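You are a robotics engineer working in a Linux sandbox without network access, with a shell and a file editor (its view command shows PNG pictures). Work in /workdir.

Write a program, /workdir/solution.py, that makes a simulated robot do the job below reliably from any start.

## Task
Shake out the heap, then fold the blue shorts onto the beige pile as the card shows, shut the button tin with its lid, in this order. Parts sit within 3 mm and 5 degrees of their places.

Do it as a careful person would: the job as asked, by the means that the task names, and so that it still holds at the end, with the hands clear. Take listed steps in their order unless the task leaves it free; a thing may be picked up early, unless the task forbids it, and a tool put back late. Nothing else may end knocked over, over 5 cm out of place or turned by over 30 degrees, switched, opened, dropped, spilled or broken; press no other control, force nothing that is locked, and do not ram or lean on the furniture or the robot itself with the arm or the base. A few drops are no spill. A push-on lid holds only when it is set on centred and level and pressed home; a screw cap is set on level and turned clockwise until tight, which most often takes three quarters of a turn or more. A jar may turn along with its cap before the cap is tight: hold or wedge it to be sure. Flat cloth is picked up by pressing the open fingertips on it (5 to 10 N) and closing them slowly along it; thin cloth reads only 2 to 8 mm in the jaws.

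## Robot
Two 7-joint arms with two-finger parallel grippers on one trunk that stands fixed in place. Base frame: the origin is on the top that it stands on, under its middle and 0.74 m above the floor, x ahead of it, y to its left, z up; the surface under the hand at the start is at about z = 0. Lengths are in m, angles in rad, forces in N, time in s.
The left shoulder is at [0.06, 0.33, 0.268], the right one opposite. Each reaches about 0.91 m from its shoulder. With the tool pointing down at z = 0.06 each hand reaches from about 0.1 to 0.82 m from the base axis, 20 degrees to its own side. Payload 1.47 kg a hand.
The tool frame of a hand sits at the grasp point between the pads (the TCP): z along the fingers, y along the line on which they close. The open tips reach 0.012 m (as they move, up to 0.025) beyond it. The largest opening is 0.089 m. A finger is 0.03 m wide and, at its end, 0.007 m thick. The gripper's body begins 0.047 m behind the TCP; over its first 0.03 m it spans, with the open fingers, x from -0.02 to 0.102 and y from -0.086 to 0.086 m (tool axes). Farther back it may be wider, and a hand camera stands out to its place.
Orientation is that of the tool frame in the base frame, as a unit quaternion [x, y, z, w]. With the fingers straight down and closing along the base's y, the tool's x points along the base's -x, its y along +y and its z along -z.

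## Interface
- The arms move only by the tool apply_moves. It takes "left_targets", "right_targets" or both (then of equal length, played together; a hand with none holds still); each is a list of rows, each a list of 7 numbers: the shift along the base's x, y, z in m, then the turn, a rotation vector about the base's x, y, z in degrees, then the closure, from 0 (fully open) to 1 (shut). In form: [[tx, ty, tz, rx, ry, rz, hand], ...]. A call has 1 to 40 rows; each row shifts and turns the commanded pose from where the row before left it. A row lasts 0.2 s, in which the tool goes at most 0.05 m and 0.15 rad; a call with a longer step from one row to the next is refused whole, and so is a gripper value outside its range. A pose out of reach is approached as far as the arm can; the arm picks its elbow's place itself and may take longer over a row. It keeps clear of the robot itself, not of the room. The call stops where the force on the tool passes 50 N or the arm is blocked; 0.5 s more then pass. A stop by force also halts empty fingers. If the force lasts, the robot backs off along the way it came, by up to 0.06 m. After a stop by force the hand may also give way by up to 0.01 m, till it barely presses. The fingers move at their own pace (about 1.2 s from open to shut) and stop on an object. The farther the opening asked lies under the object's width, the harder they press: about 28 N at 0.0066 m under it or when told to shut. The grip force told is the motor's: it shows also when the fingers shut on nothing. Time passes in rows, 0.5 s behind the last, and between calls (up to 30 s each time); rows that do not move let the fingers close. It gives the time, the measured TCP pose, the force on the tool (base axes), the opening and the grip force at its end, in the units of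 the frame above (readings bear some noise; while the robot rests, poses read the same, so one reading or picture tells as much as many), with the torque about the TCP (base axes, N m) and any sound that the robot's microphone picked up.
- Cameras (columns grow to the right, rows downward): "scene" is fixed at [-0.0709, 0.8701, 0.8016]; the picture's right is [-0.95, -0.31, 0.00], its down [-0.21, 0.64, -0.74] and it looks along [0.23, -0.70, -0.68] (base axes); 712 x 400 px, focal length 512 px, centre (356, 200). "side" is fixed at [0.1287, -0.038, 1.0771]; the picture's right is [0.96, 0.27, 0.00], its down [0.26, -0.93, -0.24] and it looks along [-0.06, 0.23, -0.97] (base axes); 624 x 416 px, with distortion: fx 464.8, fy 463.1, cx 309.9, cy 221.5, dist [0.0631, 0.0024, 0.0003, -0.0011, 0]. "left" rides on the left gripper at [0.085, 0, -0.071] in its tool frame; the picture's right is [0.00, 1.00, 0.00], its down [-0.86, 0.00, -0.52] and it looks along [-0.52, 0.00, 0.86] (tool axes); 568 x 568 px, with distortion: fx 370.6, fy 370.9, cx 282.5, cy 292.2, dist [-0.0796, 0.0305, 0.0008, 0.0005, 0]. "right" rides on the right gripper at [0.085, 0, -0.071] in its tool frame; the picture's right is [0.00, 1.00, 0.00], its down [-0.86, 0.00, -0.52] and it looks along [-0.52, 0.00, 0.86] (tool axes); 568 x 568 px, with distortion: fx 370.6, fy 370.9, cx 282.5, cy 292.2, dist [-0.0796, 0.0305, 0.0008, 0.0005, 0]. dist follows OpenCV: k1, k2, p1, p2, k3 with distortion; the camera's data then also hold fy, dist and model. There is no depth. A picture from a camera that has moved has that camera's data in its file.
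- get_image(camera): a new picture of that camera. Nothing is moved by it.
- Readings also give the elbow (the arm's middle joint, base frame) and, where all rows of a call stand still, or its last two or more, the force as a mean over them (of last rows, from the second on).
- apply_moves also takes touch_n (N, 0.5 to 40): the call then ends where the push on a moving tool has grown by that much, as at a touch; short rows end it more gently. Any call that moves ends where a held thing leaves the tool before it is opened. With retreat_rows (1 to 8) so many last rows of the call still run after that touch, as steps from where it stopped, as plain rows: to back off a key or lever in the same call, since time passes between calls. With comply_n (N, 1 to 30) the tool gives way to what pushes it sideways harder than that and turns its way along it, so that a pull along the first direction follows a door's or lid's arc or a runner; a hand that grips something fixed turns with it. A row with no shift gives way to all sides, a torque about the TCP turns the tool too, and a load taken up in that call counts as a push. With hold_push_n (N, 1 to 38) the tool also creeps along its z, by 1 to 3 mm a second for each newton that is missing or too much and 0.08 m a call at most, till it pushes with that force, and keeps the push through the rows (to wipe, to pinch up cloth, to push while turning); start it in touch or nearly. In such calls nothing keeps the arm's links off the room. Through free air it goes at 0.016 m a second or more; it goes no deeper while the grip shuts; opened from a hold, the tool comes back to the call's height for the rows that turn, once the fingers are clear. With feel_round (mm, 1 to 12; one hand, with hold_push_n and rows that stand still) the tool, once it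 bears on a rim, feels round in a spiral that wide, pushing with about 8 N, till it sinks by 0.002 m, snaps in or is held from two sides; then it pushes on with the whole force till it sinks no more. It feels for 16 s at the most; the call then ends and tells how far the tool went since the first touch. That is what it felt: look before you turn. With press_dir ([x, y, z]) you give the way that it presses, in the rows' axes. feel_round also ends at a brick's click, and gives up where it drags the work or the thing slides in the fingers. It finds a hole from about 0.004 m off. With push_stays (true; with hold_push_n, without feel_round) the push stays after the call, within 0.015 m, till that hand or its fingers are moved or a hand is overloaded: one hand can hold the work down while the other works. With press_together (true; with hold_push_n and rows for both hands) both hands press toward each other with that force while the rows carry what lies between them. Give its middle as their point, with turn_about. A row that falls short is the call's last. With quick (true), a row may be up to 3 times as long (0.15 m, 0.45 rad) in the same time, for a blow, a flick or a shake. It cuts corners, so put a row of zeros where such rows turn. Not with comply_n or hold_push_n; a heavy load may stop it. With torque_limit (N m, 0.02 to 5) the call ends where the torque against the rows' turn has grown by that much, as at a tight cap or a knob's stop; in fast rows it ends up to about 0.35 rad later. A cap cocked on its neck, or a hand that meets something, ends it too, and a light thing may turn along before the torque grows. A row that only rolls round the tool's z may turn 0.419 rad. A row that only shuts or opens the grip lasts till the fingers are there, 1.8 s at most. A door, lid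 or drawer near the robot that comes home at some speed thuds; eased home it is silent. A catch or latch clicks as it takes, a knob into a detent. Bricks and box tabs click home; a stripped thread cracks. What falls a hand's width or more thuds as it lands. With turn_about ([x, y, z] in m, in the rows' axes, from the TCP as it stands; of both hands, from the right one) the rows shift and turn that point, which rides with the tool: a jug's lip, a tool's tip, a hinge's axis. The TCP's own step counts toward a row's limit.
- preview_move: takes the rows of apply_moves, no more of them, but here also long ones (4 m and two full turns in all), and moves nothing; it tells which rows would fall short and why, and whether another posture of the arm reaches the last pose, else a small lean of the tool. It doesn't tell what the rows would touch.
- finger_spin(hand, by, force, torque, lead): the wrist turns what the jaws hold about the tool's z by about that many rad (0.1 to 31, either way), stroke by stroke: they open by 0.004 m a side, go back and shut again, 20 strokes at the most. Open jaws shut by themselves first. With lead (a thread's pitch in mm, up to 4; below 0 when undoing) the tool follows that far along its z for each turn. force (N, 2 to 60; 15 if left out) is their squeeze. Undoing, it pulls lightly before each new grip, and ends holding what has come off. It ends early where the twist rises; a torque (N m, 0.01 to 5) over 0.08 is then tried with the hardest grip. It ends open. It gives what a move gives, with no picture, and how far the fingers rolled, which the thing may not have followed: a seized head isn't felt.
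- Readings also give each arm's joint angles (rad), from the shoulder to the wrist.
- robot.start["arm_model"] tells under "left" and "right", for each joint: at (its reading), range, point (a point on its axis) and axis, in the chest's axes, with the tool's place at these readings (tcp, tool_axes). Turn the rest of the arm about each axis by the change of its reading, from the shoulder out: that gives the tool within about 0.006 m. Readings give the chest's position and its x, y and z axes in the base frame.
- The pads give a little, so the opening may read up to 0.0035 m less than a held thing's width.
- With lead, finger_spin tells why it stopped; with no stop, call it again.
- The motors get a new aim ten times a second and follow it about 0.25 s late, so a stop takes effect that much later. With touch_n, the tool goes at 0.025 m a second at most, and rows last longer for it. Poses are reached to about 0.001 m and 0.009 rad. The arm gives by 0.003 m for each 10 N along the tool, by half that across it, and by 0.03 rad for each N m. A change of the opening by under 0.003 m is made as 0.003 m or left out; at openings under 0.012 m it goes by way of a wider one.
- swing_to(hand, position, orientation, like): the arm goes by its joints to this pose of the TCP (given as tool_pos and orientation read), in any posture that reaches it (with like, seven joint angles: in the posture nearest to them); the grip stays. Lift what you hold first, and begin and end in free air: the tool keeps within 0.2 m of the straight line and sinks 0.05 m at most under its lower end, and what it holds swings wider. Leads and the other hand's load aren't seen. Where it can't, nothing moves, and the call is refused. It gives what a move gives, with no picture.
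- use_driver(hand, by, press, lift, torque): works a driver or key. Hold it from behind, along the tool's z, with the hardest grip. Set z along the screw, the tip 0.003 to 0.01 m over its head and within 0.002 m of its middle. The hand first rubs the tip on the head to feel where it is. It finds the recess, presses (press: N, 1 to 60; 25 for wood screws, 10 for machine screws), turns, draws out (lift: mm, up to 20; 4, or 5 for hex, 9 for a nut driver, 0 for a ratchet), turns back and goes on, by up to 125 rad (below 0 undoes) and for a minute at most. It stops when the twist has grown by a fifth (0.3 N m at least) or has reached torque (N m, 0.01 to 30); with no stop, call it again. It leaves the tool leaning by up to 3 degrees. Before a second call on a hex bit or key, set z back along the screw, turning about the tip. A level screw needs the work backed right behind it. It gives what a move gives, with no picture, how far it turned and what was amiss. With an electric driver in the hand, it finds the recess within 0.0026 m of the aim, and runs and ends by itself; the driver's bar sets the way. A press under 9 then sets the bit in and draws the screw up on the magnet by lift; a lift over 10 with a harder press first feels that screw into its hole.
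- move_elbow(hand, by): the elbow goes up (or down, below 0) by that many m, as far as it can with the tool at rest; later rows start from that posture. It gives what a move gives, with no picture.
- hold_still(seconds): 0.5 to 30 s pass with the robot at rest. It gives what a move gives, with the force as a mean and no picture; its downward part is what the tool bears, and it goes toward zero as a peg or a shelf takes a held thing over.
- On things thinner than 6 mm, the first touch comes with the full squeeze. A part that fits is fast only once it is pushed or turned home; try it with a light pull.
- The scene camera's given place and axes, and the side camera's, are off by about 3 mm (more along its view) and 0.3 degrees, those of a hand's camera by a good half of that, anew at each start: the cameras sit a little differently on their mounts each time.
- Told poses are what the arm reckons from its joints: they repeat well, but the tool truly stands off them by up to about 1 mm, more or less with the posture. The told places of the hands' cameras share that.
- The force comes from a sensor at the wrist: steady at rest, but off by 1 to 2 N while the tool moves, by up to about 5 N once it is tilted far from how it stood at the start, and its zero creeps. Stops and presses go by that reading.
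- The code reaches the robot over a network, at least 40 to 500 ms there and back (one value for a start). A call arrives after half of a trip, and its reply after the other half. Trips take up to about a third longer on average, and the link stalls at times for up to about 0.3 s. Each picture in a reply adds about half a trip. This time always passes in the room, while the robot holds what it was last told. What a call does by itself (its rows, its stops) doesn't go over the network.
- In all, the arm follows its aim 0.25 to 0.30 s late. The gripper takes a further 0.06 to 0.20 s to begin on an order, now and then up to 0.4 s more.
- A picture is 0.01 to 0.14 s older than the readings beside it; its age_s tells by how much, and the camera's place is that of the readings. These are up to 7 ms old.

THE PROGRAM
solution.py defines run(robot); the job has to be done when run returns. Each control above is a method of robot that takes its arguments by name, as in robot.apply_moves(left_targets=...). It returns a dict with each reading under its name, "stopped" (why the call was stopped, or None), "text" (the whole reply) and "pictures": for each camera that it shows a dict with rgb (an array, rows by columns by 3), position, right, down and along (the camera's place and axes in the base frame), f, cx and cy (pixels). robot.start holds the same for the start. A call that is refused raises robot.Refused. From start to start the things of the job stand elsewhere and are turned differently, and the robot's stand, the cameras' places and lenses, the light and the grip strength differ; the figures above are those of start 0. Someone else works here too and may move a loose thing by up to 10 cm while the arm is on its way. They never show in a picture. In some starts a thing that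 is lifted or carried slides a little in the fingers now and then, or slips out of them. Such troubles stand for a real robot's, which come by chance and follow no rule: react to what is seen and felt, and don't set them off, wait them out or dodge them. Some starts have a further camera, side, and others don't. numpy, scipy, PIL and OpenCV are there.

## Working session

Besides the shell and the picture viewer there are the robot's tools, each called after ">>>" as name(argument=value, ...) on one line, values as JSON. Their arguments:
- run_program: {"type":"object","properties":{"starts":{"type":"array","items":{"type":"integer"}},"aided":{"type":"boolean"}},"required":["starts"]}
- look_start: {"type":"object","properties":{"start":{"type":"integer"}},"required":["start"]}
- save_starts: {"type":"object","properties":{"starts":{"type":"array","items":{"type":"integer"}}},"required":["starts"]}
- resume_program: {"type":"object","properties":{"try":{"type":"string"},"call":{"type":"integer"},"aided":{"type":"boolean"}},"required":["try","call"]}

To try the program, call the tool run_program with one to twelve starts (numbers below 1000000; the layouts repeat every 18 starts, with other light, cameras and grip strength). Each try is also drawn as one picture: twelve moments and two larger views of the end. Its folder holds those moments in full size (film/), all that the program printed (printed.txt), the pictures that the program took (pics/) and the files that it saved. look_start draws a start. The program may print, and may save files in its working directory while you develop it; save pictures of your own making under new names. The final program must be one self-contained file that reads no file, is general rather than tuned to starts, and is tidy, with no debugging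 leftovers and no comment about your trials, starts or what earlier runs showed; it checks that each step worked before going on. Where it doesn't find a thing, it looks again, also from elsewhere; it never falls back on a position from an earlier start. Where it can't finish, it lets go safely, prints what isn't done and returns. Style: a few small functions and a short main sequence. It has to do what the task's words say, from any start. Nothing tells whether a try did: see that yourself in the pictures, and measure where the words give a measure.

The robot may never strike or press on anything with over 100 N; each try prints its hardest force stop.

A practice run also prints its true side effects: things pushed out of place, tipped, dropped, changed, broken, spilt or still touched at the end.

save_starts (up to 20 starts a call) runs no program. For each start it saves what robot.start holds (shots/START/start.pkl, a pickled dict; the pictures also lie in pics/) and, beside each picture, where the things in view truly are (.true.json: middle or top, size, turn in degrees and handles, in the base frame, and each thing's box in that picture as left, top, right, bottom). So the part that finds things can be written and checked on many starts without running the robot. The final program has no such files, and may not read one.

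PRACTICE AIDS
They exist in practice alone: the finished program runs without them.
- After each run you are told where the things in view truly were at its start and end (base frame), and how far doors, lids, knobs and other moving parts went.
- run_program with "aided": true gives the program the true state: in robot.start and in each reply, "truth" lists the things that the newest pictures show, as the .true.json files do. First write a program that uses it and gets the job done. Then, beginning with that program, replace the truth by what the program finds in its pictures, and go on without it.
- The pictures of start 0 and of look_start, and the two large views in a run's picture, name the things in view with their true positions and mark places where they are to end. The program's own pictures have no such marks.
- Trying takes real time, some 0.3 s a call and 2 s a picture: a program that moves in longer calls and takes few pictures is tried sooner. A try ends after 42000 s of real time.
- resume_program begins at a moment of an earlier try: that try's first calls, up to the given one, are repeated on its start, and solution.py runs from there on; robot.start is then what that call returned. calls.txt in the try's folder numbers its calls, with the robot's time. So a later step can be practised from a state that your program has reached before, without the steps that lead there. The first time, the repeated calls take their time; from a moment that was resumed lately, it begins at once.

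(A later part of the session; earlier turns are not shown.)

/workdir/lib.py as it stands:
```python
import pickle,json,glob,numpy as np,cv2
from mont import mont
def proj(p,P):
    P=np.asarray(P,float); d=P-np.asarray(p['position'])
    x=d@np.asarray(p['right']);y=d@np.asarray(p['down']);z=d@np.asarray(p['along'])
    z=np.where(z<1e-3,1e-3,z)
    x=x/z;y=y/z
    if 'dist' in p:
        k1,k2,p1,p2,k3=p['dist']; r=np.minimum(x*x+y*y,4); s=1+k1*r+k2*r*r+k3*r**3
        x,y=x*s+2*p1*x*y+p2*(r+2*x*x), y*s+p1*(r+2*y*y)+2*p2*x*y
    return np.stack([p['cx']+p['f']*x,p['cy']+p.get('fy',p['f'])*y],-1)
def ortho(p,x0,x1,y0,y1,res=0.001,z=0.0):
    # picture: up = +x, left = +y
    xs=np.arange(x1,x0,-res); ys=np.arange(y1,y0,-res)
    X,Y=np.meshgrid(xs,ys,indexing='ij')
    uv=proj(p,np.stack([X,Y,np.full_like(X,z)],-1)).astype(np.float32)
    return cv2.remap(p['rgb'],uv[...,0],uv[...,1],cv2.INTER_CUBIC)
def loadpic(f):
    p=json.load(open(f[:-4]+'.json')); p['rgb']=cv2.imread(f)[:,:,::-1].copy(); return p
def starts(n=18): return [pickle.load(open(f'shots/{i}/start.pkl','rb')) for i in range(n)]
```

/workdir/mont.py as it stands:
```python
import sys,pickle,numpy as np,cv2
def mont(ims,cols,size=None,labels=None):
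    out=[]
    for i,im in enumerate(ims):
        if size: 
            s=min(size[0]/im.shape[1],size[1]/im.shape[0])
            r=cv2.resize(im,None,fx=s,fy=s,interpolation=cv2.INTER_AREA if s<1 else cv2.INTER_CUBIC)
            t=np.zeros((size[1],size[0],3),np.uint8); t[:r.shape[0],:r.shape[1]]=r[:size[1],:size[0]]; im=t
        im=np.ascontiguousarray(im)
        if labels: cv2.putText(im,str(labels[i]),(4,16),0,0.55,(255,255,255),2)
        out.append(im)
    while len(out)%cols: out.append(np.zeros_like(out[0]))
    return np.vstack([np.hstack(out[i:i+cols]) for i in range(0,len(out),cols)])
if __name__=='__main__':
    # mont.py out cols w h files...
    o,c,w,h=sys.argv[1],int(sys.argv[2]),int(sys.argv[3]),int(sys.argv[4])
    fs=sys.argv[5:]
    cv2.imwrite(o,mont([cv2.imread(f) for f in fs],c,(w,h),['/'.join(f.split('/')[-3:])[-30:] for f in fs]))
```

>>> run_program(starts=[0,1,2,3,4,5], aided=true)

```text
start 0: the program ran to its end; ended at 52 s after 28 calls; force stops 0; side effects: none; picture: runs/004_start0/film.png
truly, at the start (base frame, m): blue shorts middle [0.283, 0.048, 0.029], its own corners (two of the hem, then the upper outer ends) [[0.33, 0.019, 0.001], [0.309, 0.113, 0.001], [0.295, 0.149, 0.036], [0.327, 0.046, 0.003]], the middle of its top edge [0.265, 0.134, 0.042], 20% lying open; red button tin middle [0.3, 0.502, 0.018], turned 54.0 degrees; button tin lid middle [0.396, 0.44, 0.016], turned 83.0 degrees; lid mat middle [0.396, 0.44, 0.004], turned 83.0 degrees
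truly, at the end (base frame, m): blue shorts middle [0.283, 0.048, 0.029], its own corners (two of the hem, then the upper outer ends) [[0.33, 0.019, 0.001], [0.309, 0.113, 0.001], [0.295, 0.149, 0.036], [0.327, 0.046, 0.003]], the middle of its top edge [0.265, 0.134, 0.042], 20% lying open; red button tin middle [0.301, 0.503, 0.018], turned 53.0 degrees; button tin lid middle [0.302, 0.503, 0.032], turned 79.0 degrees; lid mat middle [0.396, 0.44, 0.004], turned 83.0 degrees; red band t-shirt middle [0.023, 0.573, 0.037], its own corners (two of the hem, then the upper outer ends) [[-0.036, 0.547, 0.001], [0.014, 0.594, 0.001], [0.128, 0.561, 0.006], [0.049, 0.532, 0.001]], the middle of its top edge [0.035, 0.559, 0.076], 16% lying open; folded shorts middle [0.309, -0.264, 0.032], turned 86.0 degrees; folded shorts middle [0.304, -0.259, 0.016], turned 83.0 degrees; linen board middle [0.304, -0.261, 0.004], turned 85.0 degrees
]
right_ft_torque: [0.04, 0.01, 0.03]
right_gripper_width: 0.0888
right_grip_force: 0.0
right_joint angles: [0.04, -1.29, -0.017, 2.695, -0.033, 1.201, 0.035]
right_elbow: [-0.207, -0.3421, 0.4]
left joints allow a turn about the tool's z of: [2.443, -4.538]
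chest position: [-0.0001, 0.0001, 0.2682]
chest axes: [[1.0, 0.0, 0.0], [0.0, 1.0, 0.0], [0.0, 0.0, 1.0]]
stopped in row 1 (left hand): the force on the tool changed by as much as was asked; the commanded pose now lies on the row's line, as far along as the tool got
push 10 t 43.4 real 227 
   left [0.301 0.503 0.047] w0.0545 F[-1.2, -2.3, 10.3] q[-0.93 -0.19  0.34  2.86  0.15  0.47 -0.72] 
   right [ 0.31 -0.33  0.36] w0.0888 F[0.0, -0.1, -0.1] q[ 0.04 -1.29 -0.02  2.7  -0.03  1.2   0.04]
    {'own_corners': [[0.33, 0.019, 0.001], [0.309, 0.113, 0.001], [0.295, 0.149, 0.036], [0.327, 0.046, 0.003]], 'neck': [0.265, 0.134, 0.042], 'lies_open': 0.2, 'top_z': 0.088}
[] ['time: 43.4']
push 20 t 45.7 real 244 
   left [0.302 0.503 0.047] w0.0545 F[-3.9, -2.5, 19.6] q[-0.93 -0.19  0.35  2.86  0.14  0.46 -0.72] 
   right [ 0.31 -0.33  0.36] w0.0888 F[-0.2, -0.3, -0.3] q[ 0.04 -1.29 -0.02  2.7  -0.03  1.2   0.04]
    {'own_corners': [[0.33, 0.019, 0.001], [0.309, 0.113, 0.001], [0.295, 0.149, 0.036], [0.327, 0.046, 0.003]], 'neck': [0.265, 0.134, 0.042], 'lies_open': 0.2, 'top_z': 0.088}
[] ['time: 45.7']
OFF left [ 0.003  0.002 -0.026] 0.004 time: 47.8
left_tool_pos: [0.3029, 0.5035, 0.0222]
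left_orientation: [1.0, 0.003, 0.002, 0.0]
left_ft_force: [-1.6, -2.9, 19.6]
left_mean force: [-0.57, -2.2, 15.97]
left_ft_torque: [-0.1, 0.15, 0.09]
left_gripper_width: 0.0535
left_grip_force: 25.4
left_joint angles: [-0.956, -0.073, 0.356, 2.862, 
push 35 t 47.8 real 260 
   left [0.303 0.503 0.022] w0.0535 F[-1.6, -2.9, 19.6] q[-0.96 -0.07  0.36  2.86  0.08  0.35 -0.67] 
   right [ 0.31 -0.33  0.36] w0.0888 F[0.0, -0.2, -0.3] q[ 0.04 -1.29 -0.02  2.7  -0.03  1.2   0.04]
    {'own_corners': [[0.33, 0.019, 0.001], [0.309, 0.113, 0.001], [0.295, 0.149, 0.036], [0.327, 0.046, 0.003]], 'neck': [0.265, 0.134, 0.042], 'lies_open': 0.2, 'top_z': 0.088}
[] ['time: 47.8']
OFF left [-0.004 -0.002 -0.007] 0.006 time: 51.5
left_tool_pos: [0.2963, 0.4997, 0.1131]
left_orientation: [1.0, 0.003, -0.001, -0.001]
left_ft_force: [1.0, 0.3, -0.4]
left_ft_torque: [-0.04, 0.14, 0.01]
left_gripper_width: 0.0888
left_grip_force: 0.0
left_joint angles: [-0.885, -0.452, 0.286, 2.819, 0.175, 0.766, -0.749]
left_elbow: [0
wall 8207.911501407623

start 1: the program ran to its end; ended at 44 s after 28 calls; force stops 0; side effects: none; picture: runs/004_start1/film.png
truly, at the start (base frame, m): blue shorts middle [0.283, 0.048, 0.029], its own corners (two of the hem, then the upper outer ends) [[0.33, 0.018, 0.001], [0.31, 0.113, 0.001], [0.295, 0.149, 0.036], [0.327, 0.046, 0.003]], the middle of its top edge [0.266, 0.133, 0.042], 20% lying open; red button tin middle [0.28, 0.463, 0.018], turned 74.0 degrees; button tin lid middle [0.424, 0.44, 0.016], turned 74.0 degrees; red band t-shirt middle [0.023, 0.573, 0.037], its own corners (two of the hem, then the upper outer ends) [[-0.036, 0.547, 0.001], [0.015, 0.594, 0.001], [0.129, 0.561, 0.006], [0.049, 0.532, 0.001]],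 the middle of its top edge [0.035, 0.559, 0.076], 16% lying open
truly, at the end (base frame, m): blue shorts middle [0.283, 0.048, 0.029], its own corners (two of the hem, then the upper outer ends) [[0.33, 0.018, 0.001], [0.31, 0.113, 0.001], [0.295, 0.149, 0.036], [0.327, 0.046, 0.003]], the middle of its top edge [0.266, 0.133, 0.042], 20% lying open; red button tin middle [0.281, 0.464, 0.018], turned 76.0 degrees; button tin lid middle [0.281, 0.465, 0.032], turned 79.0 degrees; lid mat middle [0.424, 0.44, 0.004], turned 74.0 degrees; red band t-shirt middle [0.023, 0.573, 0.037], its own corners (two of the hem, then the upper outer ends) [[-0.036, 0.547, 0.001], [0.015, 0.594, 0.001], [0.129, 0.561, 0.006], [0.049, 0.532, 0.001]], the middle of its top edge [0.035, 0.559, 0.076], 16% lying open; folded shorts middle [0.307, -0.371, 0.032], turned 89.0 degrees; folded shorts middle [0.301, -0.366, 0.016], turned 86.0 degrees; linen board middle [0.302, -0.368, 0.004], turned 88.0 degrees
-0.9]
right_ft_torque: [-0.02, -0.06, -0.03]
right_gripper_width: 0.0887
right_grip_force: 0.1
right_joint angles: [0.04, -1.295, -0.019, 2.697, -0.035, 1.197, 0.031]
right_elbow: [-0.2069, -0.3421, 0.3979]
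left joints allow a turn about the tool's z of: [3.316, -4.014]
chest position: [0.0, -0.0, 0.268]
chest axes: [[1.0, 0.0, 0.0], [0.0, 1.0, 0.0], [0.0, 0.0, 1.0]]
stopped in row 1 (left hand): the force on the tool changed by as much as was asked; the commanded pose now lies on the row's line, as far along as the tool got
push 10 t 36.0 real 187 
   left [0.282 0.464 0.048] w0.0547 F[-1.5, -2.5, 10.0] q[-0.69 -0.33  0.18  2.98  0.13  0.48 -0.63] 
   right [ 0.31 -0.33  0.36] w0.0887 F[0.0, 0.2, -0.9] q[ 0.04 -1.3  -0.02  2.7  -0.04  1.2   0.03]
    {'own_corners': [[0.33, 0.018, 0.001], [0.31, 0.113, 0.001], [0.295, 0.149, 0.036], [0.327, 0.046, 0.003]], 'neck': [0.266, 0.133, 0.042], 'lies_open': 0.2, 'top_z': 0.088}
[] ['time: 36.0']
push 20 t 37.9 real 200 
   left [0.283 0.464 0.046] w0.0544 F[-3.1, -4.7, 20.0] q[-0.69 -0.32  0.18  2.98  0.13  0.47 -0.63] 
   right [ 0.31 -0.33  0.36] w0.0887 F[-0.2, 0.0, -1.0] q[ 0.04 -1.3  -0.02  2.7  -0.04  1.2   0.03]
    {'own_corners': [[0.33, 0.018, 0.001], [0.31, 0.113, 0.001], [0.295, 0.149, 0.036], [0.327, 0.046, 0.003]], 'neck': [0.266, 0.133, 0.042], 'lies_open': 0.2, 'top_z': 0.088}
[] ['time: 37.9']
OFF left [ 0.003  0.002 -0.027] 0.004 time: 39.8
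left_tool_pos: [0.2837, 0.4645, 0.0223]
left_orientation: [1.0, -0.001, 0.001, 0.0]
left_ft_force: [-3.2, -3.6, 24.2]
left_mean force: [-1.16, -1.75, 16.87]
left_ft_torque: [-0.08, 0.2, 0.02]
left_gripper_width: 0.0536
left_grip_force: 22.9
left_joint angles: [-0.698, -0.19, 0.188, 2.986,
push 35 t 39.8 real 214 
   left [0.284 0.464 0.022] w0.0536 F[-3.2, -3.6, 24.2] q[-0.7  -0.19  0.19  2.99  0.11  0.34 -0.62] 
   right [ 0.31 -0.33  0.36] w0.0887 F[0.0, 0.4, -0.9] q[ 0.04 -1.3  -0.02  2.7  -0.04  1.2   0.03]
    {'own_corners': [[0.33, 0.018, 0.001], [0.31, 0.113, 0.001], [0.295, 0.149, 0.036], [0.327, 0.046, 0.003]], 'neck': [0.266, 0.133, 0.042], 'lies_open': 0.2, 'top_z': 0.088}
[] ['time: 39.8']
OFF left [-0.003 -0.002 -0.009] 0.004 time: 43.5
left_tool_pos: [0.2767, 0.4611, 0.1107]
left_orientation: [1.0, -0.001, 0.003, -0.001]
left_ft_force: [-0.4, 0.2, 0.2]
left_ft_torque: [-0.04, -0.07, 0.02]
left_gripper_width: 0.0887
left_grip_force: 0.0
left_joint angles: [-0.665, -0.614, 0.14, 2.943, 0.113, 0.805, -0.63]
left_elbow: [-0
wall 8160.7991778850555

start 2: the program ran to its end; ended at 48 s after 28 calls; force stops 0; side effects: none; picture: runs/004_start2/film.png
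truly, at the start (base frame, m): blue shorts middle [0.283, 0.048, 0.029], its own corners (two of the hem, then the upper outer ends) [[0.33, 0.019, 0.001], [0.309, 0.113, 0.001], [0.295, 0.149, 0.036], [0.327, 0.046, 0.003]], the middle of its top edge [0.265, 0.134, 0.042], 20% lying open; red button tin middle [0.279, 0.472, 0.018], turned 106.0 degrees; button tin lid middle [0.428, 0.473, 0.016], turned 102.0 degrees; red band t-shirt middle [0.023, 0.573, 0.037], its own corners (two of the hem, then the upper outer ends) [[-0.036, 0.547, 0.001], [0.014, 0.594, 0.001], [0.128, 0.561, 0.006], [0.049, 0.532, 0.001]], the middle of its top edge [0.035, 0.559, 0.076], 16% lying open
truly, at the end (base frame, m): blue shorts middle [0.283, 0.048, 0.029], its own corners (two of the hem, then the upper outer ends) [[0.33, 0.019, 0.001], [0.309, 0.113, 0.001], [0.295, 0.149, 0.036], [0.327, 0.046, 0.003]], the middle of its top edge [0.265, 0.134, 0.042], 20% lying open; red button tin middle [0.281, 0.473, 0.018], turned 105.0 degrees; button tin lid middle [0.282, 0.473, 0.032], turned 101.0 degrees; lid mat middle [0.428, 0.473, 0.004], turned 102.0 degrees; red band t-shirt middle [0.023, 0.573, 0.037], its own corners (two of the hem, then the upper outer ends) [[-0.036, 0.547, 0.001], [0.014, 0.594, 0.001], [0.128, 0.561, 0.006], [0.049, 0.532, 0.001]], the middle of its top edge [0.035, 0.559, 0.076], 16% lying open; folded shorts middle [0.305, -0.327, 0.032], turned 94.0 degrees; folded shorts middle [0.299, -0.322, 0.016], turned 91.0 degrees; linen board middle [0.299, -0.325, 0.004], turned 92.0 degrees
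.0, 0.0]
right_ft_torque: [0.02, 0.04, -0.02]
right_gripper_width: 0.0888
right_grip_force: 0.1
right_joint angles: [0.04, -1.295, -0.017, 2.698, -0.035, 1.196, 0.035]
right_elbow: [-0.2069, -0.3422, 0.3978]
left joints allow a turn about the tool's z of: [3.316, -4.189]
chest position: [-0.0, -0.0, 0.268]
chest axes: [[1.0, 0.0, 0.0], [0.0, 1.0, 0.0], [0.0, 0.0, 1.0]]
stopped in row 1 (left hand): the force on the tool changed by as much as was asked; the commanded pose now lies on the row's line, as far along as the tool got
push 10 t 39.6 real 211 
   left [0.28  0.473 0.048] w0.0544 F[-0.5, -2.1, 8.6] q[-0.66 -0.32  0.11  2.98  0.08  0.48 -0.63] 
   right [ 0.31 -0.33  0.36] w0.0888 F[0.1, 0.0, 0.0] q[ 0.04 -1.3  -0.02  2.7  -0.04  1.2   0.04]
    {'own_corners': [[0.33, 0.019, 0.001], [0.309, 0.113, 0.001], [0.295, 0.149, 0.036], [0.327, 0.046, 0.003]], 'neck': [0.265, 0.134, 0.042], 'lies_open': 0.2, 'top_z': 0.088}
[] ['time: 39.6']
push 20 t 41.6 real 228 
   left [0.28  0.473 0.048] w0.0544 F[-6.4, -2.3, 21.8] q[-0.66 -0.32  0.11  2.98  0.07  0.48 -0.63] 
   right [ 0.31 -0.33  0.36] w0.0888 F[0.3, 0.1, 0.1] q[ 0.04 -1.3  -0.02  2.7  -0.04  1.2   0.04]
    {'own_corners': [[0.33, 0.019, 0.001], [0.309, 0.113, 0.001], [0.295, 0.149, 0.036], [0.327, 0.046, 0.003]], 'neck': [0.265, 0.134, 0.042], 'lies_open': 0.2, 'top_z': 0.088}
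[] ['time: 41.6']
OFF left [ 0.003  0.002 -0.022] 0.009 time: 43.6
left_tool_pos: [0.2815, 0.4736, 0.0258]
left_orientation: [1.0, -0.001, 0.004, -0.003]
left_ft_force: [-1.4, -2.1, 17.9]
left_mean force: [-1.88, -2.63, 17.55]
left_ft_torque: [-0.15, 0.03, 0.05]
left_gripper_width: 0.0541
left_grip_force: 25.8
left_joint angles: [-0.668, -0.201, 0.113, 2
push 35 t 43.6 real 243 
   left [0.282 0.474 0.026] w0.0541 F[-1.4, -2.1, 17.9] q[-0.67 -0.2   0.11  2.98  0.06  0.35 -0.62] 
   right [ 0.31 -0.33  0.36] w0.0888 F[0.2, 0.0, -0.1] q[ 0.04 -1.3  -0.02  2.7  -0.04  1.2   0.04]
    {'own_corners': [[0.33, 0.019, 0.001], [0.309, 0.113, 0.001], [0.295, 0.149, 0.036], [0.327, 0.046, 0.003]], 'neck': [0.265, 0.134, 0.042], 'lies_open': 0.2, 'top_z': 0.088}
[] ['time: 43.6']
OFF left [-0.003 -0.002 -0.006] 0.009 time: 47.2
left_tool_pos: [0.2756, 0.4705, 0.1135]
left_orientation: [1.0, -0.002, 0.001, 0.0]
left_ft_force: [-0.1, -0.2, -0.2]
left_ft_torque: [0.04, -0.02, 0.0]
left_gripper_width: 0.0888
left_grip_force: 0.0
left_joint angles: [-0.646, -0.595, 0.079, 2.925, 0.061, 0.81, -0.627]
left_elbow: [-0.0
wall 8180.812490463257

start 3: the program ran to its end; ended at 42 s after 28 calls; force stops 0; side effects: none; picture: runs/004_start3/film.png
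truly, at the start (base frame, m): blue shorts middle [0.277, 0.072, 0.029], its own corners (two of the hem, then the upper outer ends) [[0.23, 0.101, 0.001], [0.251, 0.007, 0.001], [0.265, -0.029, 0.036], [0.233, 0.074, 0.003]], the middle of its top edge [0.295, -0.014, 0.042], 20% lying open; red button tin middle [0.289, 0.449, 0.018], turned 63.0 degrees; button tin lid middle [0.411, 0.467, 0.016], turned 61.0 degrees; red band t-shirt middle [0.023, 0.573, 0.037], its own corners (two of the hem, then the upper outer ends) [[-0.036, 0.547, 0.001], [0.015, 0.594, 0.001], [0.129, 0.561, 0.006], [0.049, 0.532, 0.001]], the middle of its top edge [0.035, 0.559, 0.076], 16% lying open
truly, at the end (base frame, m): blue shorts middle [0.277, 0.072, 0.029], its own corners (two of the hem, then the upper outer ends) [[0.23, 0.101, 0.001], [0.251, 0.007, 0.001], [0.265, -0.029, 0.036], [0.233, 0.074, 0.003]], the middle of its top edge [0.295, -0.014, 0.042], 20% lying open; red button tin middle [0.29, 0.45, 0.018], turned 61.0 degrees; button tin lid middle [0.291, 0.45, 0.032], turned 57.0 degrees; lid mat middle [0.411, 0.467, 0.004], turned 61.0 degrees; red band t-shirt middle [0.023, 0.573, 0.037], its own corners (two of the hem, then the upper outer ends) [[-0.036, 0.547, 0.001], [0.015, 0.594, 0.001], [0.129, 0.561, 0.006], [0.049, 0.532, 0.001]], the middle of its top edge [0.035, 0.559, 0.076], 16% lying open; folded shorts middle [0.323, -0.311, 0.032], turned 90.0 degrees; folded shorts middle [0.317, -0.305, 0.016], turned 88.0 degrees; linen board middle [0.318, -0.308, 0.004], turned 89.0 degrees
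ft_torque: [0.13, -0.06, 0.08]
right_gripper_width: 0.0888
right_grip_force: 0.0
right_joint angles: [0.038, -1.292, -0.017, 2.695, -0.035, 1.199, 0.03]
right_elbow: [-0.2073, -0.341, 0.3988]
left joints allow a turn about the tool's z of: [3.316, -4.014]
chest position: [-0.0, -0.0001, 0.268]
chest axes: [[1.0, 0.0, 0.0], [0.0, 1.0, 0.0], [0.0, 0.0, 1.0]]
stopped in row 1 (left hand): the force on the tool changed by as much as was asked; the commanded pose now lies on the row's line, as far along as the tool got
push 10 t 34.0 real 184 
   left [0.292 0.45  0.048] w0.0544 F[-1.5, -1.4, 11.9] q[-0.67 -0.33  0.24  2.98  0.16  0.48 -0.58] 
   right [ 0.31 -0.33  0.36] w0.0888 F[-0.5, -1.0, 0.9] q[ 0.04 -1.29 -0.02  2.7  -0.04  1.2   0.03]
    {'own_corners': [[0.23, 0.101, 0.001], [0.251, 0.007, 0.001], [0.265, -0.029, 0.036], [0.233, 0.074, 0.003]], 'neck': [0.295, -0.014, 0.042], 'lies_open': 0.2, 'top_z': 0.088}
[] ['time: 34.0']
push 20 t 36.0 real 200 
   left [0.292 0.45  0.045] w0.0544 F[-4.4, -3.0, 19.9] q[-0.67 -0.31  0.24  2.98  0.16  0.47 -0.58] 
   right [ 0.31 -0.33  0.36] w0.0888 F[-0.4, -0.9, 0.7] q[ 0.04 -1.29 -0.02  2.7  -0.04  1.2   0.03]
    {'own_corners': [[0.23, 0.101, 0.001], [0.251, 0.007, 0.001], [0.265, -0.029, 0.036], [0.233, 0.074, 0.003]], 'neck': [0.295, -0.014, 0.042], 'lies_open': 0.2, 'top_z': 0.088}
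[] ['time: 36.0']
OFF left [ 0.004  0.002 -0.026] 0.006 time: 37.8
left_tool_pos: [0.2933, 0.45, 0.0226]
left_orientation: [1.0, 0.001, 0.001, -0.001]
left_ft_force: [-5.6, -3.0, 27.8]
left_mean force: [-1.92, -2.53, 18.19]
left_ft_torque: [-0.16, 0.17, 0.02]
left_gripper_width: 0.0536
left_grip_force: 24.7
left_joint angles: [-0.688, -0.188, 0.255, 2.98
push 35 t 37.8 real 214 
   left [0.293 0.45  0.023] w0.0536 F[-5.6, -3.0, 27.8] q[-0.69 -0.19  0.26  2.98  0.14  0.34 -0.57] 
   right [ 0.31 -0.33  0.36] w0.0888 F[-0.6, -0.9, 0.9] q[ 0.04 -1.29 -0.02  2.7  -0.04  1.2   0.03]
    {'own_corners': [[0.23, 0.101, 0.001], [0.251, 0.007, 0.001], [0.265, -0.029, 0.036], [0.233, 0.074, 0.003]], 'neck': [0.295, -0.014, 0.042], 'lies_open': 0.2, 'top_z': 0.088}
[] ['time: 37.8']
OFF left [-0.004 -0.001 -0.01 ] 0.002 time: 41.7
left_tool_pos: [0.2854, 0.4477, 0.1097]
left_orientation: [1.0, 0.001, 0.002, -0.001]
left_ft_force: [0.0, -0.4, -0.2]
left_ft_torque: [0.04, 0.0, 0.01]
left_gripper_width: 0.0888
left_grip_force: 0.0
left_joint angles: [-0.646, -0.607, 0.192, 2.939, 0.154, 0.803, -0.592]
left_elbow: [-0.
wall 8162.8926594257355

start 4: the program ran to its end; ended at 42 s after 28 calls; force stops 0; side effects: none; picture: runs/004_start4/film.png
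truly, at the start (base frame, m): blue shorts middle [0.285, 0.035, 0.031], its own corners (two of the hem, then the upper outer ends) [[0.333, 0.024, 0.001], [0.321, 0.154, 0.002], [0.218, 0.158, 0.006], [0.196, 0.008, 0.004]], the middle of its top edge [0.26, 0.102, 0.001], 18% lying open; red button tin middle [0.253, 0.478, 0.018], turned 66.0 degrees; button tin lid middle [0.374, 0.494, 0.016], turned 59.0 degrees; lid mat middle [0.374, 0.494, 0.004], turned 59.0 degrees
truly, at the end (base frame, m): blue shorts middle [0.285, 0.035, 0.031], its own corners (two of the hem, then the upper outer ends) [[0.333, 0.024, 0.001], [0.321, 0.154, 0.002], [0.218, 0.158, 0.006], [0.196, 0.008, 0.004]], the middle of its top edge [0.26, 0.102, 0.001], 18% lying open; red button tin middle [0.255, 0.48, 0.018], turned 64.0 degrees; button tin lid middle [0.255, 0.48, 0.032], turned 56.0 degrees; lid mat middle [0.374, 0.494, 0.004], turned 59.0 degrees; red band t-shirt middle [0.023, 0.573, 0.037], its own corners (two of the hem, then the upper outer ends) [[-0.036, 0.547, 0.001], [0.014, 0.594, 0.001], [0.128, 0.561, 0.006], [0.049, 0.532, 0.001]], the middle of its top edge [0.035, 0.559, 0.076], 16% lying open; folded shorts middle [0.312, -0.357, 0.032], turned 98.0 degrees; folded shorts middle [0.306, -0.352, 0.016], turned 95.0 degrees; linen board middle [0.307, -0.355, 0.004], turned 96.0 degrees
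, 1.0, 0.0], [0.0, 0.0, 1.0]]
stopped in row 1 (left hand): the force on the tool changed by as much as was asked; the commanded pose now lies on the row's line, as far along as the tool got
push 10 t 35.2 real 182 
   left [0.254 0.479 0.048] w0.0544 F[-0.9, -0.1, 8.3] q[-0.74 -0.39  0.11  3.03  0.09  0.5  -0.71] 
   right [ 0.31 -0.33  0.36] w0.0887 F[-1.1, 0.2, 0.4] q[ 0.04 -1.3  -0.02  2.7  -0.04  1.2   0.03]
    {'own_corners': [[0.333, 0.024, 0.001], [0.321, 0.154, 0.002], [0.218, 0.158, 0.006], [0.196, 0.008, 0.004]], 'neck': [0.26, 0.102, 0.001], 'lies_open': 0.18, 'top_z': 0.112}
[] ['time: 35.2']
OFF left [ 0.002  0.002 -0.006] 0.006 time: 37.0
left_tool_pos: [0.2551, 0.4795, 0.0422]
left_orientation: [1.0, 0.001, 0.002, 0.001]
left_ft_force: [0.5, -3.0, 12.7]
left_mean force: [-1.06, -2.97, 14.32]
left_ft_torque: [-0.02, 0.02, -0.05]
left_gripper_width: 0.0544
left_grip_force: 23.0
left_joint angles: [-0.737, -0.354, 0.108, 3.0
push 20 t 37.0 real 195 
   left [0.255 0.48  0.042] w0.0544 F[0.5, -3.0, 12.7] q[-0.74 -0.35  0.11  3.03  0.09  0.46 -0.72] 
   right [ 0.31 -0.33  0.36] w0.0887 F[-1.1, 0.2, 0.3] q[ 0.04 -1.3  -0.02  2.7  -0.04  1.2   0.03]
    {'own_corners': [[0.333, 0.024, 0.001], [0.321, 0.154, 0.002], [0.218, 0.158, 0.006], [0.196, 0.008, 0.004]], 'neck': [0.26, 0.102, 0.001], 'lies_open': 0.18, 'top_z': 0.112}
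[] ['time: 37.0']
OFF left [ 0.002  0.002 -0.026] 0.004 time: 38.8
left_tool_pos: [0.2555, 0.4799, 0.0222]
left_orientation: [1.0, 0.001, 0.001, 0.0]
left_ft_force: [-4.8, -5.6, 31.8]
left_mean force: [-1.56, -2.97, 19.03]
left_ft_torque: [-0.18, 0.25, 0.0]
left_gripper_width: 0.0536
left_grip_force: 22.1
left_joint angles: [-0.742, -0.239, 0.115, 3.035,
push 35 t 38.8 real 208 
   left [0.256 0.48  0.022] w0.0536 F[-4.8, -5.6, 31.8] q[-0.74 -0.24  0.12  3.04  0.08  0.34 -0.71] 
   right [ 0.31 -0.33  0.36] w0.0887 F[-1.1, 0.2, 0.3] q[ 0.04 -1.3  -0.02  2.7  -0.04  1.2   0.03]
    {'own_corners': [[0.333, 0.024, 0.001], [0.321, 0.154, 0.002], [0.218, 0.158, 0.006], [0.196, 0.008, 0.004]], 'neck': [0.26, 0.102, 0.001], 'lies_open': 0.18, 'top_z': 0.112}
[] ['time: 38.8']
OFF left [-0.003 -0.002 -0.011] 0.004 time: 42.0
left_tool_pos: [0.2503, 0.4764, 0.1087]
left_orientation: [1.0, 0.001, -0.001, 0.0]
left_ft_force: [0.2, 0.1, 0.2]
left_ft_torque: [-0.02, 0.03, -0.01]
left_gripper_width: 0.0887
left_grip_force: 0.0
left_joint angles: [-0.724, -0.668, 0.082, 2.981, 0.068, 0.829, -0.705]
left_elbow: [-0.0
wall 8146.34531378746

start 5: the program ran to its end; ended at 53 s after 28 calls; force stops 0; side effects: none; picture: runs/004_start5/film.png
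truly, at the start (base frame, m): blue shorts middle [0.277, 0.072, 0.029], its own corners (two of the hem, then the upper outer ends) [[0.23, 0.101, 0.001], [0.251, 0.007, 0.001], [0.265, -0.029, 0.036], [0.233, 0.074, 0.003]], the middle of its top edge [0.295, -0.014, 0.042], 20% lying open; red button tin middle [0.3, 0.454, 0.018], turned 117.0 degrees; button tin lid middle [0.425, 0.48, 0.016], turned 87.0 degrees; red band t-shirt middle [0.023, 0.573, 0.037], its own corners (two of the hem, then the upper outer ends) [[-0.036, 0.547, 0.001], [0.014, 0.594, 0.001], [0.128, 0.561, 0.006], [0.049, 0.532, 0.001]], the middle of its top edge [0.035, 0.559, 0.076], 16% lying open
truly, at the end (base frame, m): blue shorts middle [0.277, 0.072, 0.029], its own corners (two of the hem, then the upper outer ends) [[0.23, 0.101, 0.001], [0.251, 0.007, 0.001], [0.265, -0.029, 0.036], [0.233, 0.074, 0.003]], the middle of its top edge [0.295, -0.014, 0.042], 20% lying open; red button tin middle [0.301, 0.457, 0.018], turned 115.0 degrees; button tin lid middle [0.301, 0.457, 0.032], turned 85.0 degrees; lid mat middle [0.425, 0.48, 0.004], turned 87.0 degrees; red band t-shirt middle [0.023, 0.573, 0.037], its own corners (two of the hem, then the upper outer ends) [[-0.036, 0.547, 0.001], [0.014, 0.594, 0.001], [0.128, 0.561, 0.006], [0.049, 0.532, 0.001]], the middle of its top edge [0.035, 0.559, 0.076], 16% lying open; folded shorts middle [0.312, -0.335, 0.032], turned 98.0 degrees; folded shorts middle [0.305, -0.331, 0.016], turned 95.0 degrees; linen board middle [0.306, -0.333, 0.004], turned 97.0 degrees
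0.0, 0.0, 1.0]]
stopped in row 1 (left hand): the force on the tool changed by as much as was asked; the commanded pose now lies on the row's line, as far along as the tool got
push 10 t 44.1 real 220 
   left [0.301 0.456 0.048] w0.0552 F[-1.9, -1.2, 9.9] q[-0.66 -0.27  0.22  2.94  0.13  0.48 -0.57] 
   right [ 0.31  -0.331  0.36 ] w0.0888 F[0.6, -0.1, 0.6] q[ 0.04 -1.29 -0.02  2.7  -0.04  1.2   0.04]
    {'own_corners': [[0.23, 0.101, 0.001], [0.251, 0.007, 0.001], [0.265, -0.029, 0.036], [0.233, 0.074, 0.003]], 'neck': [0.295, -0.014, 0.042], 'lies_open': 0.2, 'top_z': 0.088}
[] ['time: 44.1']
OFF left [ 0.002  0.001 -0.009] 0.007 time: 46.3
left_tool_pos: [0.3024, 0.4559, 0.0396]
left_orientation: [1.0, 0.001, -0.001, 0.001]
left_ft_force: [-1.8, -1.6, 14.2]
left_mean force: [-1.89, -2.71, 14.04]
left_ft_torque: [-0.02, 0.03, 0.07]
left_gripper_width: 0.0552
left_grip_force: 26.5
left_joint angles: [-0.667, -0.236, 0.22, 2.9
push 20 t 46.3 real 235 
   left [0.302 0.456 0.04 ] w0.0552 F[-1.8, -1.6, 14.2] q[-0.67 -0.24  0.22  2.94  0.12  0.44 -0.56] 
   right [ 0.31  -0.331  0.36 ] w0.0888 F[0.6, -0.1, 0.5] q[ 0.04 -1.29 -0.02  2.7  -0.04  1.2   0.04]
    {'own_corners': [[0.23, 0.101, 0.001], [0.251, 0.007, 0.001], [0.265, -0.029, 0.036], [0.233, 0.074, 0.003]], 'neck': [0.295, -0.014, 0.042], 'lies_open': 0.2, 'top_z': 0.088}
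[] ['time: 46.3']
OFF left [ 0.003  0.002 -0.026] 0.007 time: 48.4
left_tool_pos: [0.3031, 0.4569, 0.0221]
left_orientation: [1.0, 0.0, 0.0, 0.001]
left_ft_force: [-8.2, -5.5, 36.8]
left_mean force: [-3.17, -3.12, 22.63]
left_ft_torque: [-0.54, 0.07, 0.0]
left_gripper_width: 0.0549
left_grip_force: 26.3
left_joint angles: [-0.679, -0.143, 0.223, 2.939, 0
push 35 t 48.4 real 250 
   left [0.303 0.457 0.022] w0.0549 F[-8.2, -5.5, 36.8] q[-0.68 -0.14  0.22  2.94  0.1   0.35 -0.55] 
   right [ 0.31  -0.331  0.36 ] w0.0888 F[0.5, -0.2, 0.5] q[ 0.04 -1.29 -0.02  2.7  -0.04  1.2   0.04]
    {'own_corners': [[0.23, 0.101, 0.001], [0.251, 0.007, 0.001], [0.265, -0.029, 0.036], [0.233, 0.074, 0.003]], 'neck': [0.295, -0.014, 0.042], 'lies_open': 0.2, 'top_z': 0.088}
[] ['time: 48.4']
OFF left [-0.004 -0.003 -0.014] 0.007 time: 52.5
left_tool_pos: [0.2965, 0.4515, 0.1059]
left_orientation: [1.0, -0.001, -0.003, 0.002]
left_ft_force: [0.1, 0.1, -0.3]
left_ft_torque: [-0.02, 0.01, 0.0]
left_gripper_width: 0.0885
left_grip_force: 0.0
left_joint angles: [-0.634, -0.529, 0.18, 2.902, 0.131, 0.771, -0.572]
left_elbow: [-0.
wall 8198.344817876816
```

```bash
cd /workdir; grep wall runs/00[4-9]*/printed.txt
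```

```text
runs/004_start0/printed.txt:wall 7926.43248462677
runs/004_start0/printed.txt:wall 8207.911501407623
runs/004_start1/printed.txt:wall 7925.599125146866
runs/004_start1/printed.txt:wall 8160.7991778850555
runs/004_start2/printed.txt:wall 7917.163626432419
runs/004_start2/printed.txt:wall 8180.812490463257
runs/004_start3/printed.txt:wall 7925.541953086853
runs/004_start3/printed.txt:wall 8162.8926594257355
runs/004_start4/printed.txt:wall 7922.502940654755
runs/004_start4/printed.txt:wall 8146.34531378746
runs/004_start5/printed.txt:wall 7925.571771621704
runs/004_start5/printed.txt:wall 8198.344817876816
```

```bash
cd /workdir; grep -h -i -E "click|sound|thud|heard|micro" runs/004*/printed.txt | sort | uniq -c; grep -A2 -E "^(shut|touch)" runs/004_start[01]/printed.txt | cut -c1-150; cat runs/004_start1/calls.txt | tr '\n' ';'; python3 mont.py v/a.png 4 480 480 $(ls runs/004_start1/pics/*.png | grep -v 000_)
```

```text
runs/004_start0/printed.txt:shut t 33.7 real 159 
runs/004_start0/printed.txt-   left [0.396 0.439 0.032] w0.0548 F[0.5, 0.0, 0.5] q[-0.84  0.05  0.52  2.67 -0.05  0.43 -0.27] 
runs/004_start0/printed.txt-   right [ 0.31 -0.33  0.36] w0.0888 F[0.2, -0.1, -0.1] q[ 0.04 -1.29 -0.02  2.7  -0.03  1.2   0.04]
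--
runs/004_start0/printed.txt:touch t 41.2 real 211 
runs/004_start0/printed.txt-   left [0.3   0.502 0.048] w0.0548 F[1.1, 0.1, -0.1] q[-0.93 -0.2   0.35  2.86  0.15  0.47 -0.72] 
runs/004_start0/printed.txt-   right [ 0.31 -0.33  0.36] w0.0888 F[0.2, -0.1, -0.2] q[ 0.04 -1.29 -0.02  2.7  -0.03  1.2   0.04]
--
runs/004_start1/printed.txt:shut t 28.0 real 133 
runs/004_start1/printed.txt-   left [0.425 0.439 0.034] w0.0547 F[0.1, 0.0, 0.0] q[-0.59  0.12  0.29  2.57 -0.07  0.46 -0.24] 
runs/004_start1/printed.txt-   right [ 0.31 -0.33  0.36] w0.0887 F[-0.3, 0.3, -1.0] q[ 0.04 -1.3  -0.02  2.7  -0.04  1.2   0.03]
--
runs/004_start1/printed.txt:touch t 34.2 real 174 
runs/004_start1/printed.txt-   left [0.281 0.462 0.049] w0.0547 F[-0.2, 0.1, 0.1] q[-0.69 -0.34  0.18  2.99  0.13  0.49 -0.63] 
runs/004_start1/printed.txt-   right [ 0.31 -0.33  0.36] w0.0887 F[0.1, 0.2, -0.9] q[ 0.04 -1.3  -0.02  2.7  -0.04  1.2   0.03]
1 3.4 s swing_to;2 3.5 s get_image;3 7.1 s swing_to;4 7.2 s get_image;5 10.6 s apply_moves;6 10.8 s get_image;7 14.1 s apply_moves;8 14.3 s get_image;9 17.6 s apply_moves;10 17.8 s get_image;11 20.1 s apply_moves;12 20.3 s get_image;13 24.4 s apply_moves;14 24.6 s get_image;15 25.8 s apply_moves;16 28.0 s apply_moves;17 29.1 s apply_moves;18 29.2 s get_image;19 31.1 s apply_moves;20 31.3 s get_image;21 32.3 s apply_moves;22 34.2 s apply_moves;23 36.0 s apply_moves;24 37.9 s apply_moves;25 39.8 s apply_moves;26 42.2 s apply_moves;27 43.5 s apply_moves;28 43.6 s get_image;
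```

View /workdir/v/a.png

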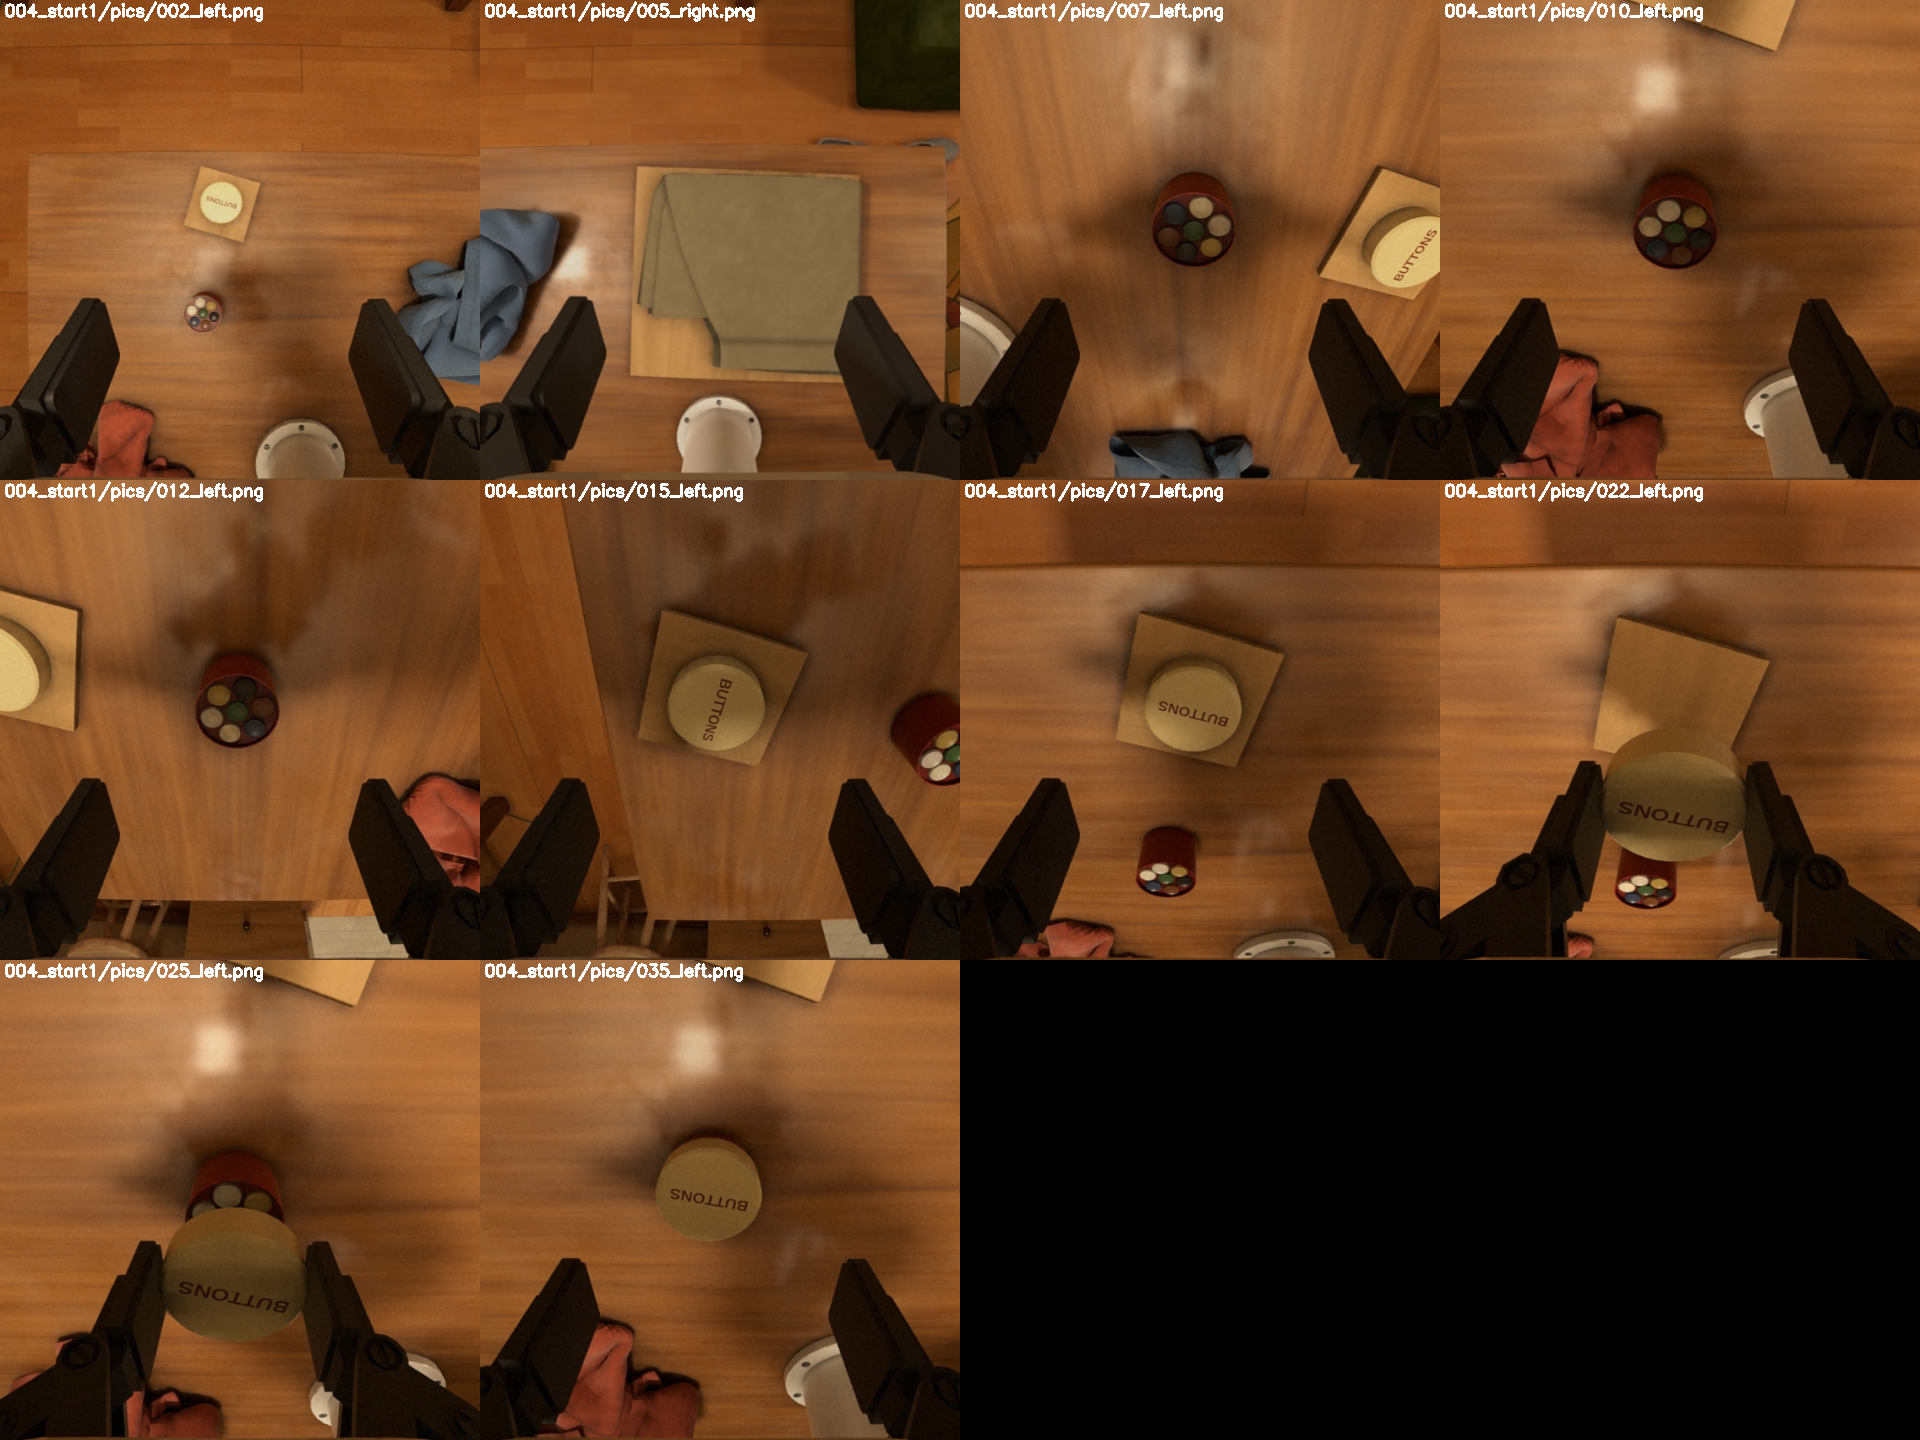

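>>> save_starts(starts=[22,31,26,27])

```text
shots/22: start.pkl, pics/000_scene.true.json, pics/000_right.true.json, pics/000_left.true.json, pics/000_side.true.json
shots/31: start.pkl, pics/000_scene.true.json, pics/000_right.true.json, pics/000_left.true.json, pics/000_side.true.json
shots/26: start.pkl, pics/000_scene.true.json, pics/000_right.true.json, pics/000_left.true.json, pics/000_side.true.json
shots/27: start.pkl, pics/000_scene.true.json, pics/000_right.true.json, pics/000_left.true.json, pics/000_side.true.json
```

```bash
cd /workdir; python3 - <<'E'
from lib import *
S=starts()
for i in (4,22,13,31,8,26,9,27):
    s=pickle.load(open(f'shots/{i}/start.pkl','rb'))
    t=json.load(open(f'shots/{i}/pics/000_scene.true.json'))['things']
    print(i,s['left_tool_pos'],s['right_tool_pos'],{c:np.round(p['position'],3).tolist() for c,p in s['pictures'].items() if c in('scene','side')},t[0]['own_corners'],t[1]['centre'])
# colour statistics of the cloth in hand cameras
for i,s in enumerate(S):
    p=s['pictures']['right']; im=cv2.GaussianBlur(p['rgb'],(0,0),1.0).astype(float)
    b=(im[...,2]-im[...,0])/(im[...,2]+im[...,0]+10)
    m=b>0.03
    m=cv2.erode(m.astype(np.uint8),np.ones((7,7)))>0
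    print(i,m.sum(),np.round(np.percentile(b[m],[1,50,99]),2) if m.sum() else '',np.median(im[m],0) if m.sum() else '', 'finger',np.round(im[470:500,70:100].mean((0,1))))
E
```

```text
4 [0.3658, 0.3889, 0.3233] [0.3848, 0.0718, 0.3272] {'scene': [0.663, -0.275, 0.793], 'side': [-0.076, -0.138, 1.075]} [[0.333, 0.024, 0.001], [0.321, 0.154, 0.002], [0.218, 0.158, 0.006], [0.196, 0.008, 0.004]] [0.253, 0.478, 0.018]
22 [0.0686, 0.7304, 0.314] [0.4625, 0.0141, 0.368] {'scene': [-0.656, 0.325, 0.755], 'side': [0.25, 0.398, 1.485]} [[0.333, 0.023, 0.001], [0.321, 0.154, 0.002], [0.218, 0.158, 0.006], [0.196, 0.008, 0.004]] [0.253, 0.478, 0.018]
13 [0.0688, 0.7305, 0.3158] [0.3175, 0.0434, 0.3674] {'scene': [0.909, -0.403, 1.014], 'side': [0.168, 0.159, 1.188]} [[0.227, 0.096, 0.001], [0.239, -0.034, 0.002], [0.342, -0.038, 0.006], [0.364, 0.112, 0.004]] [0.265, 0.492, 0.018]
31 [0.0688, 0.7312, 0.3483] [0.5286, 0.0016, 0.2729] {'scene': [1.276, 0.339, 0.983], 'side': [0.323, 0.244, 1.212]} [[0.227, 0.096, 0.001], [0.239, -0.034, 0.002], [0.342, -0.038, 0.006], [0.364, 0.112, 0.004]] [0.265, 0.492, 0.018]
8 [0.0684, 0.7303, 0.289] [0.4608, 0.0428, 0.2663] {'scene': [-0.456, 0.439, 0.954], 'side': [0.244, -0.024, 1.453]} [[0.333, 0.023, 0.001], [0.321, 0.154, 0.002], [0.218, 0.158, 0.006], [0.196, 0.008, 0.004]] [0.295, 0.497, 0.018]
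26 [0.3251, 0.421, 0.3607] [0.4962, 0.0102, 0.3122] {'scene': [0.01, 0.988, 1.161], 'side': [0.134, -0.068, 1.064]} [[0.333, 0.023, 0.001], [0.321, 0.154, 0.002], [0.218, 0.158, 0.006], [0.196, 0.008, 0.004]] [0.295, 0.497, 0.018]
9 [0.0683, 0.7303, 0.2962] [0.4614, 0.0321, 0.3189] {'scene': [0.745, 0.315, 0.955], 'side': [0.443, 0.247, 1.493]} [[0.333, 0.023, 0.001], [0.321, 0.154, 0.002], [0.218, 0.158, 0.006], [0.196, 0.008, 0.004]] [0.273, 0.445, 0.018]
27 [0.0684, 0.7304, 0.3315] [0.4628, 0.0096, 0.3114] {'scene': [-0.584, 0.463, 0.883], 'side': [0.611, 0.28, 1.439]} [[0.333, 0.024, 0.001], [0.321, 0.154, 0.002], [0.218, 0.158, 0.006], [0.196, 0.008, 0.004]] [0.273, 0.445, 0.018]
0 29329 [0.05 0.08 0.1 ] [114. 125. 134.] finger [29. 18.  9.]
1 30103 [0.05 0.08 0.1 ] [ 96. 105. 114.] finger [23. 14.  6.]
2 21363 [0.05 0.08 0.11] [ 96. 105. 114.] finger [24. 14.  7.]
3 20153 [0.05 0.1  0.15] [ 99. 112. 121.] finger [27. 18. 10.]
4 31333 [0.04 0.07 0.09] [ 96. 103. 112.] finger [26. 14.  6.]
5 8297 [0.04 0.06 0.1 ] [114. 121. 128.] finger [30. 17.  8.]
6 10609 [0.04 0.06 0.08] [ 92. 101. 103.] finger [26. 15.  6.]
7 21862 [0.04 0.05 0.07] [73. 78. 82.] finger [19.  9.  3.]
8 11088 [0.04 0.06 0.09] [ 90.  95. 102.] finger [25. 13.  5.]
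9 12573 [0.05 0.08 0.11] [124. 135. 144.] finger [33. 20.  8.]
10 22191 [0.04 0.06 0.08] [113. 120. 127.] finger [29. 18.  9.]
11 32635 [0.04 0.07 0.1 ] [104. 111. 119.] finger [25. 14.  6.]
12 38550 [0.05 0.09 0.11] [ 87.  96. 106.] finger [16. 10.  5.]
13 39146 [0.08 0.14 0.17] [ 98. 113. 133.] finger [28. 18. 10.]
14 16550 [0.04 0.06 0.08] [ 98. 104. 110.] finger [23. 13.  6.]
15 3276 [0.04 0.06 0.1 ] [ 96. 103. 109.] finger [27. 16.  8.]
16 29924 [0.04 0.07 0.09] [129. 139. 146.] finger [31. 19.  8.]
17 25461 [0.04 0.07 0.09] [129. 140. 150.] finger [36. 24. 13.]
```

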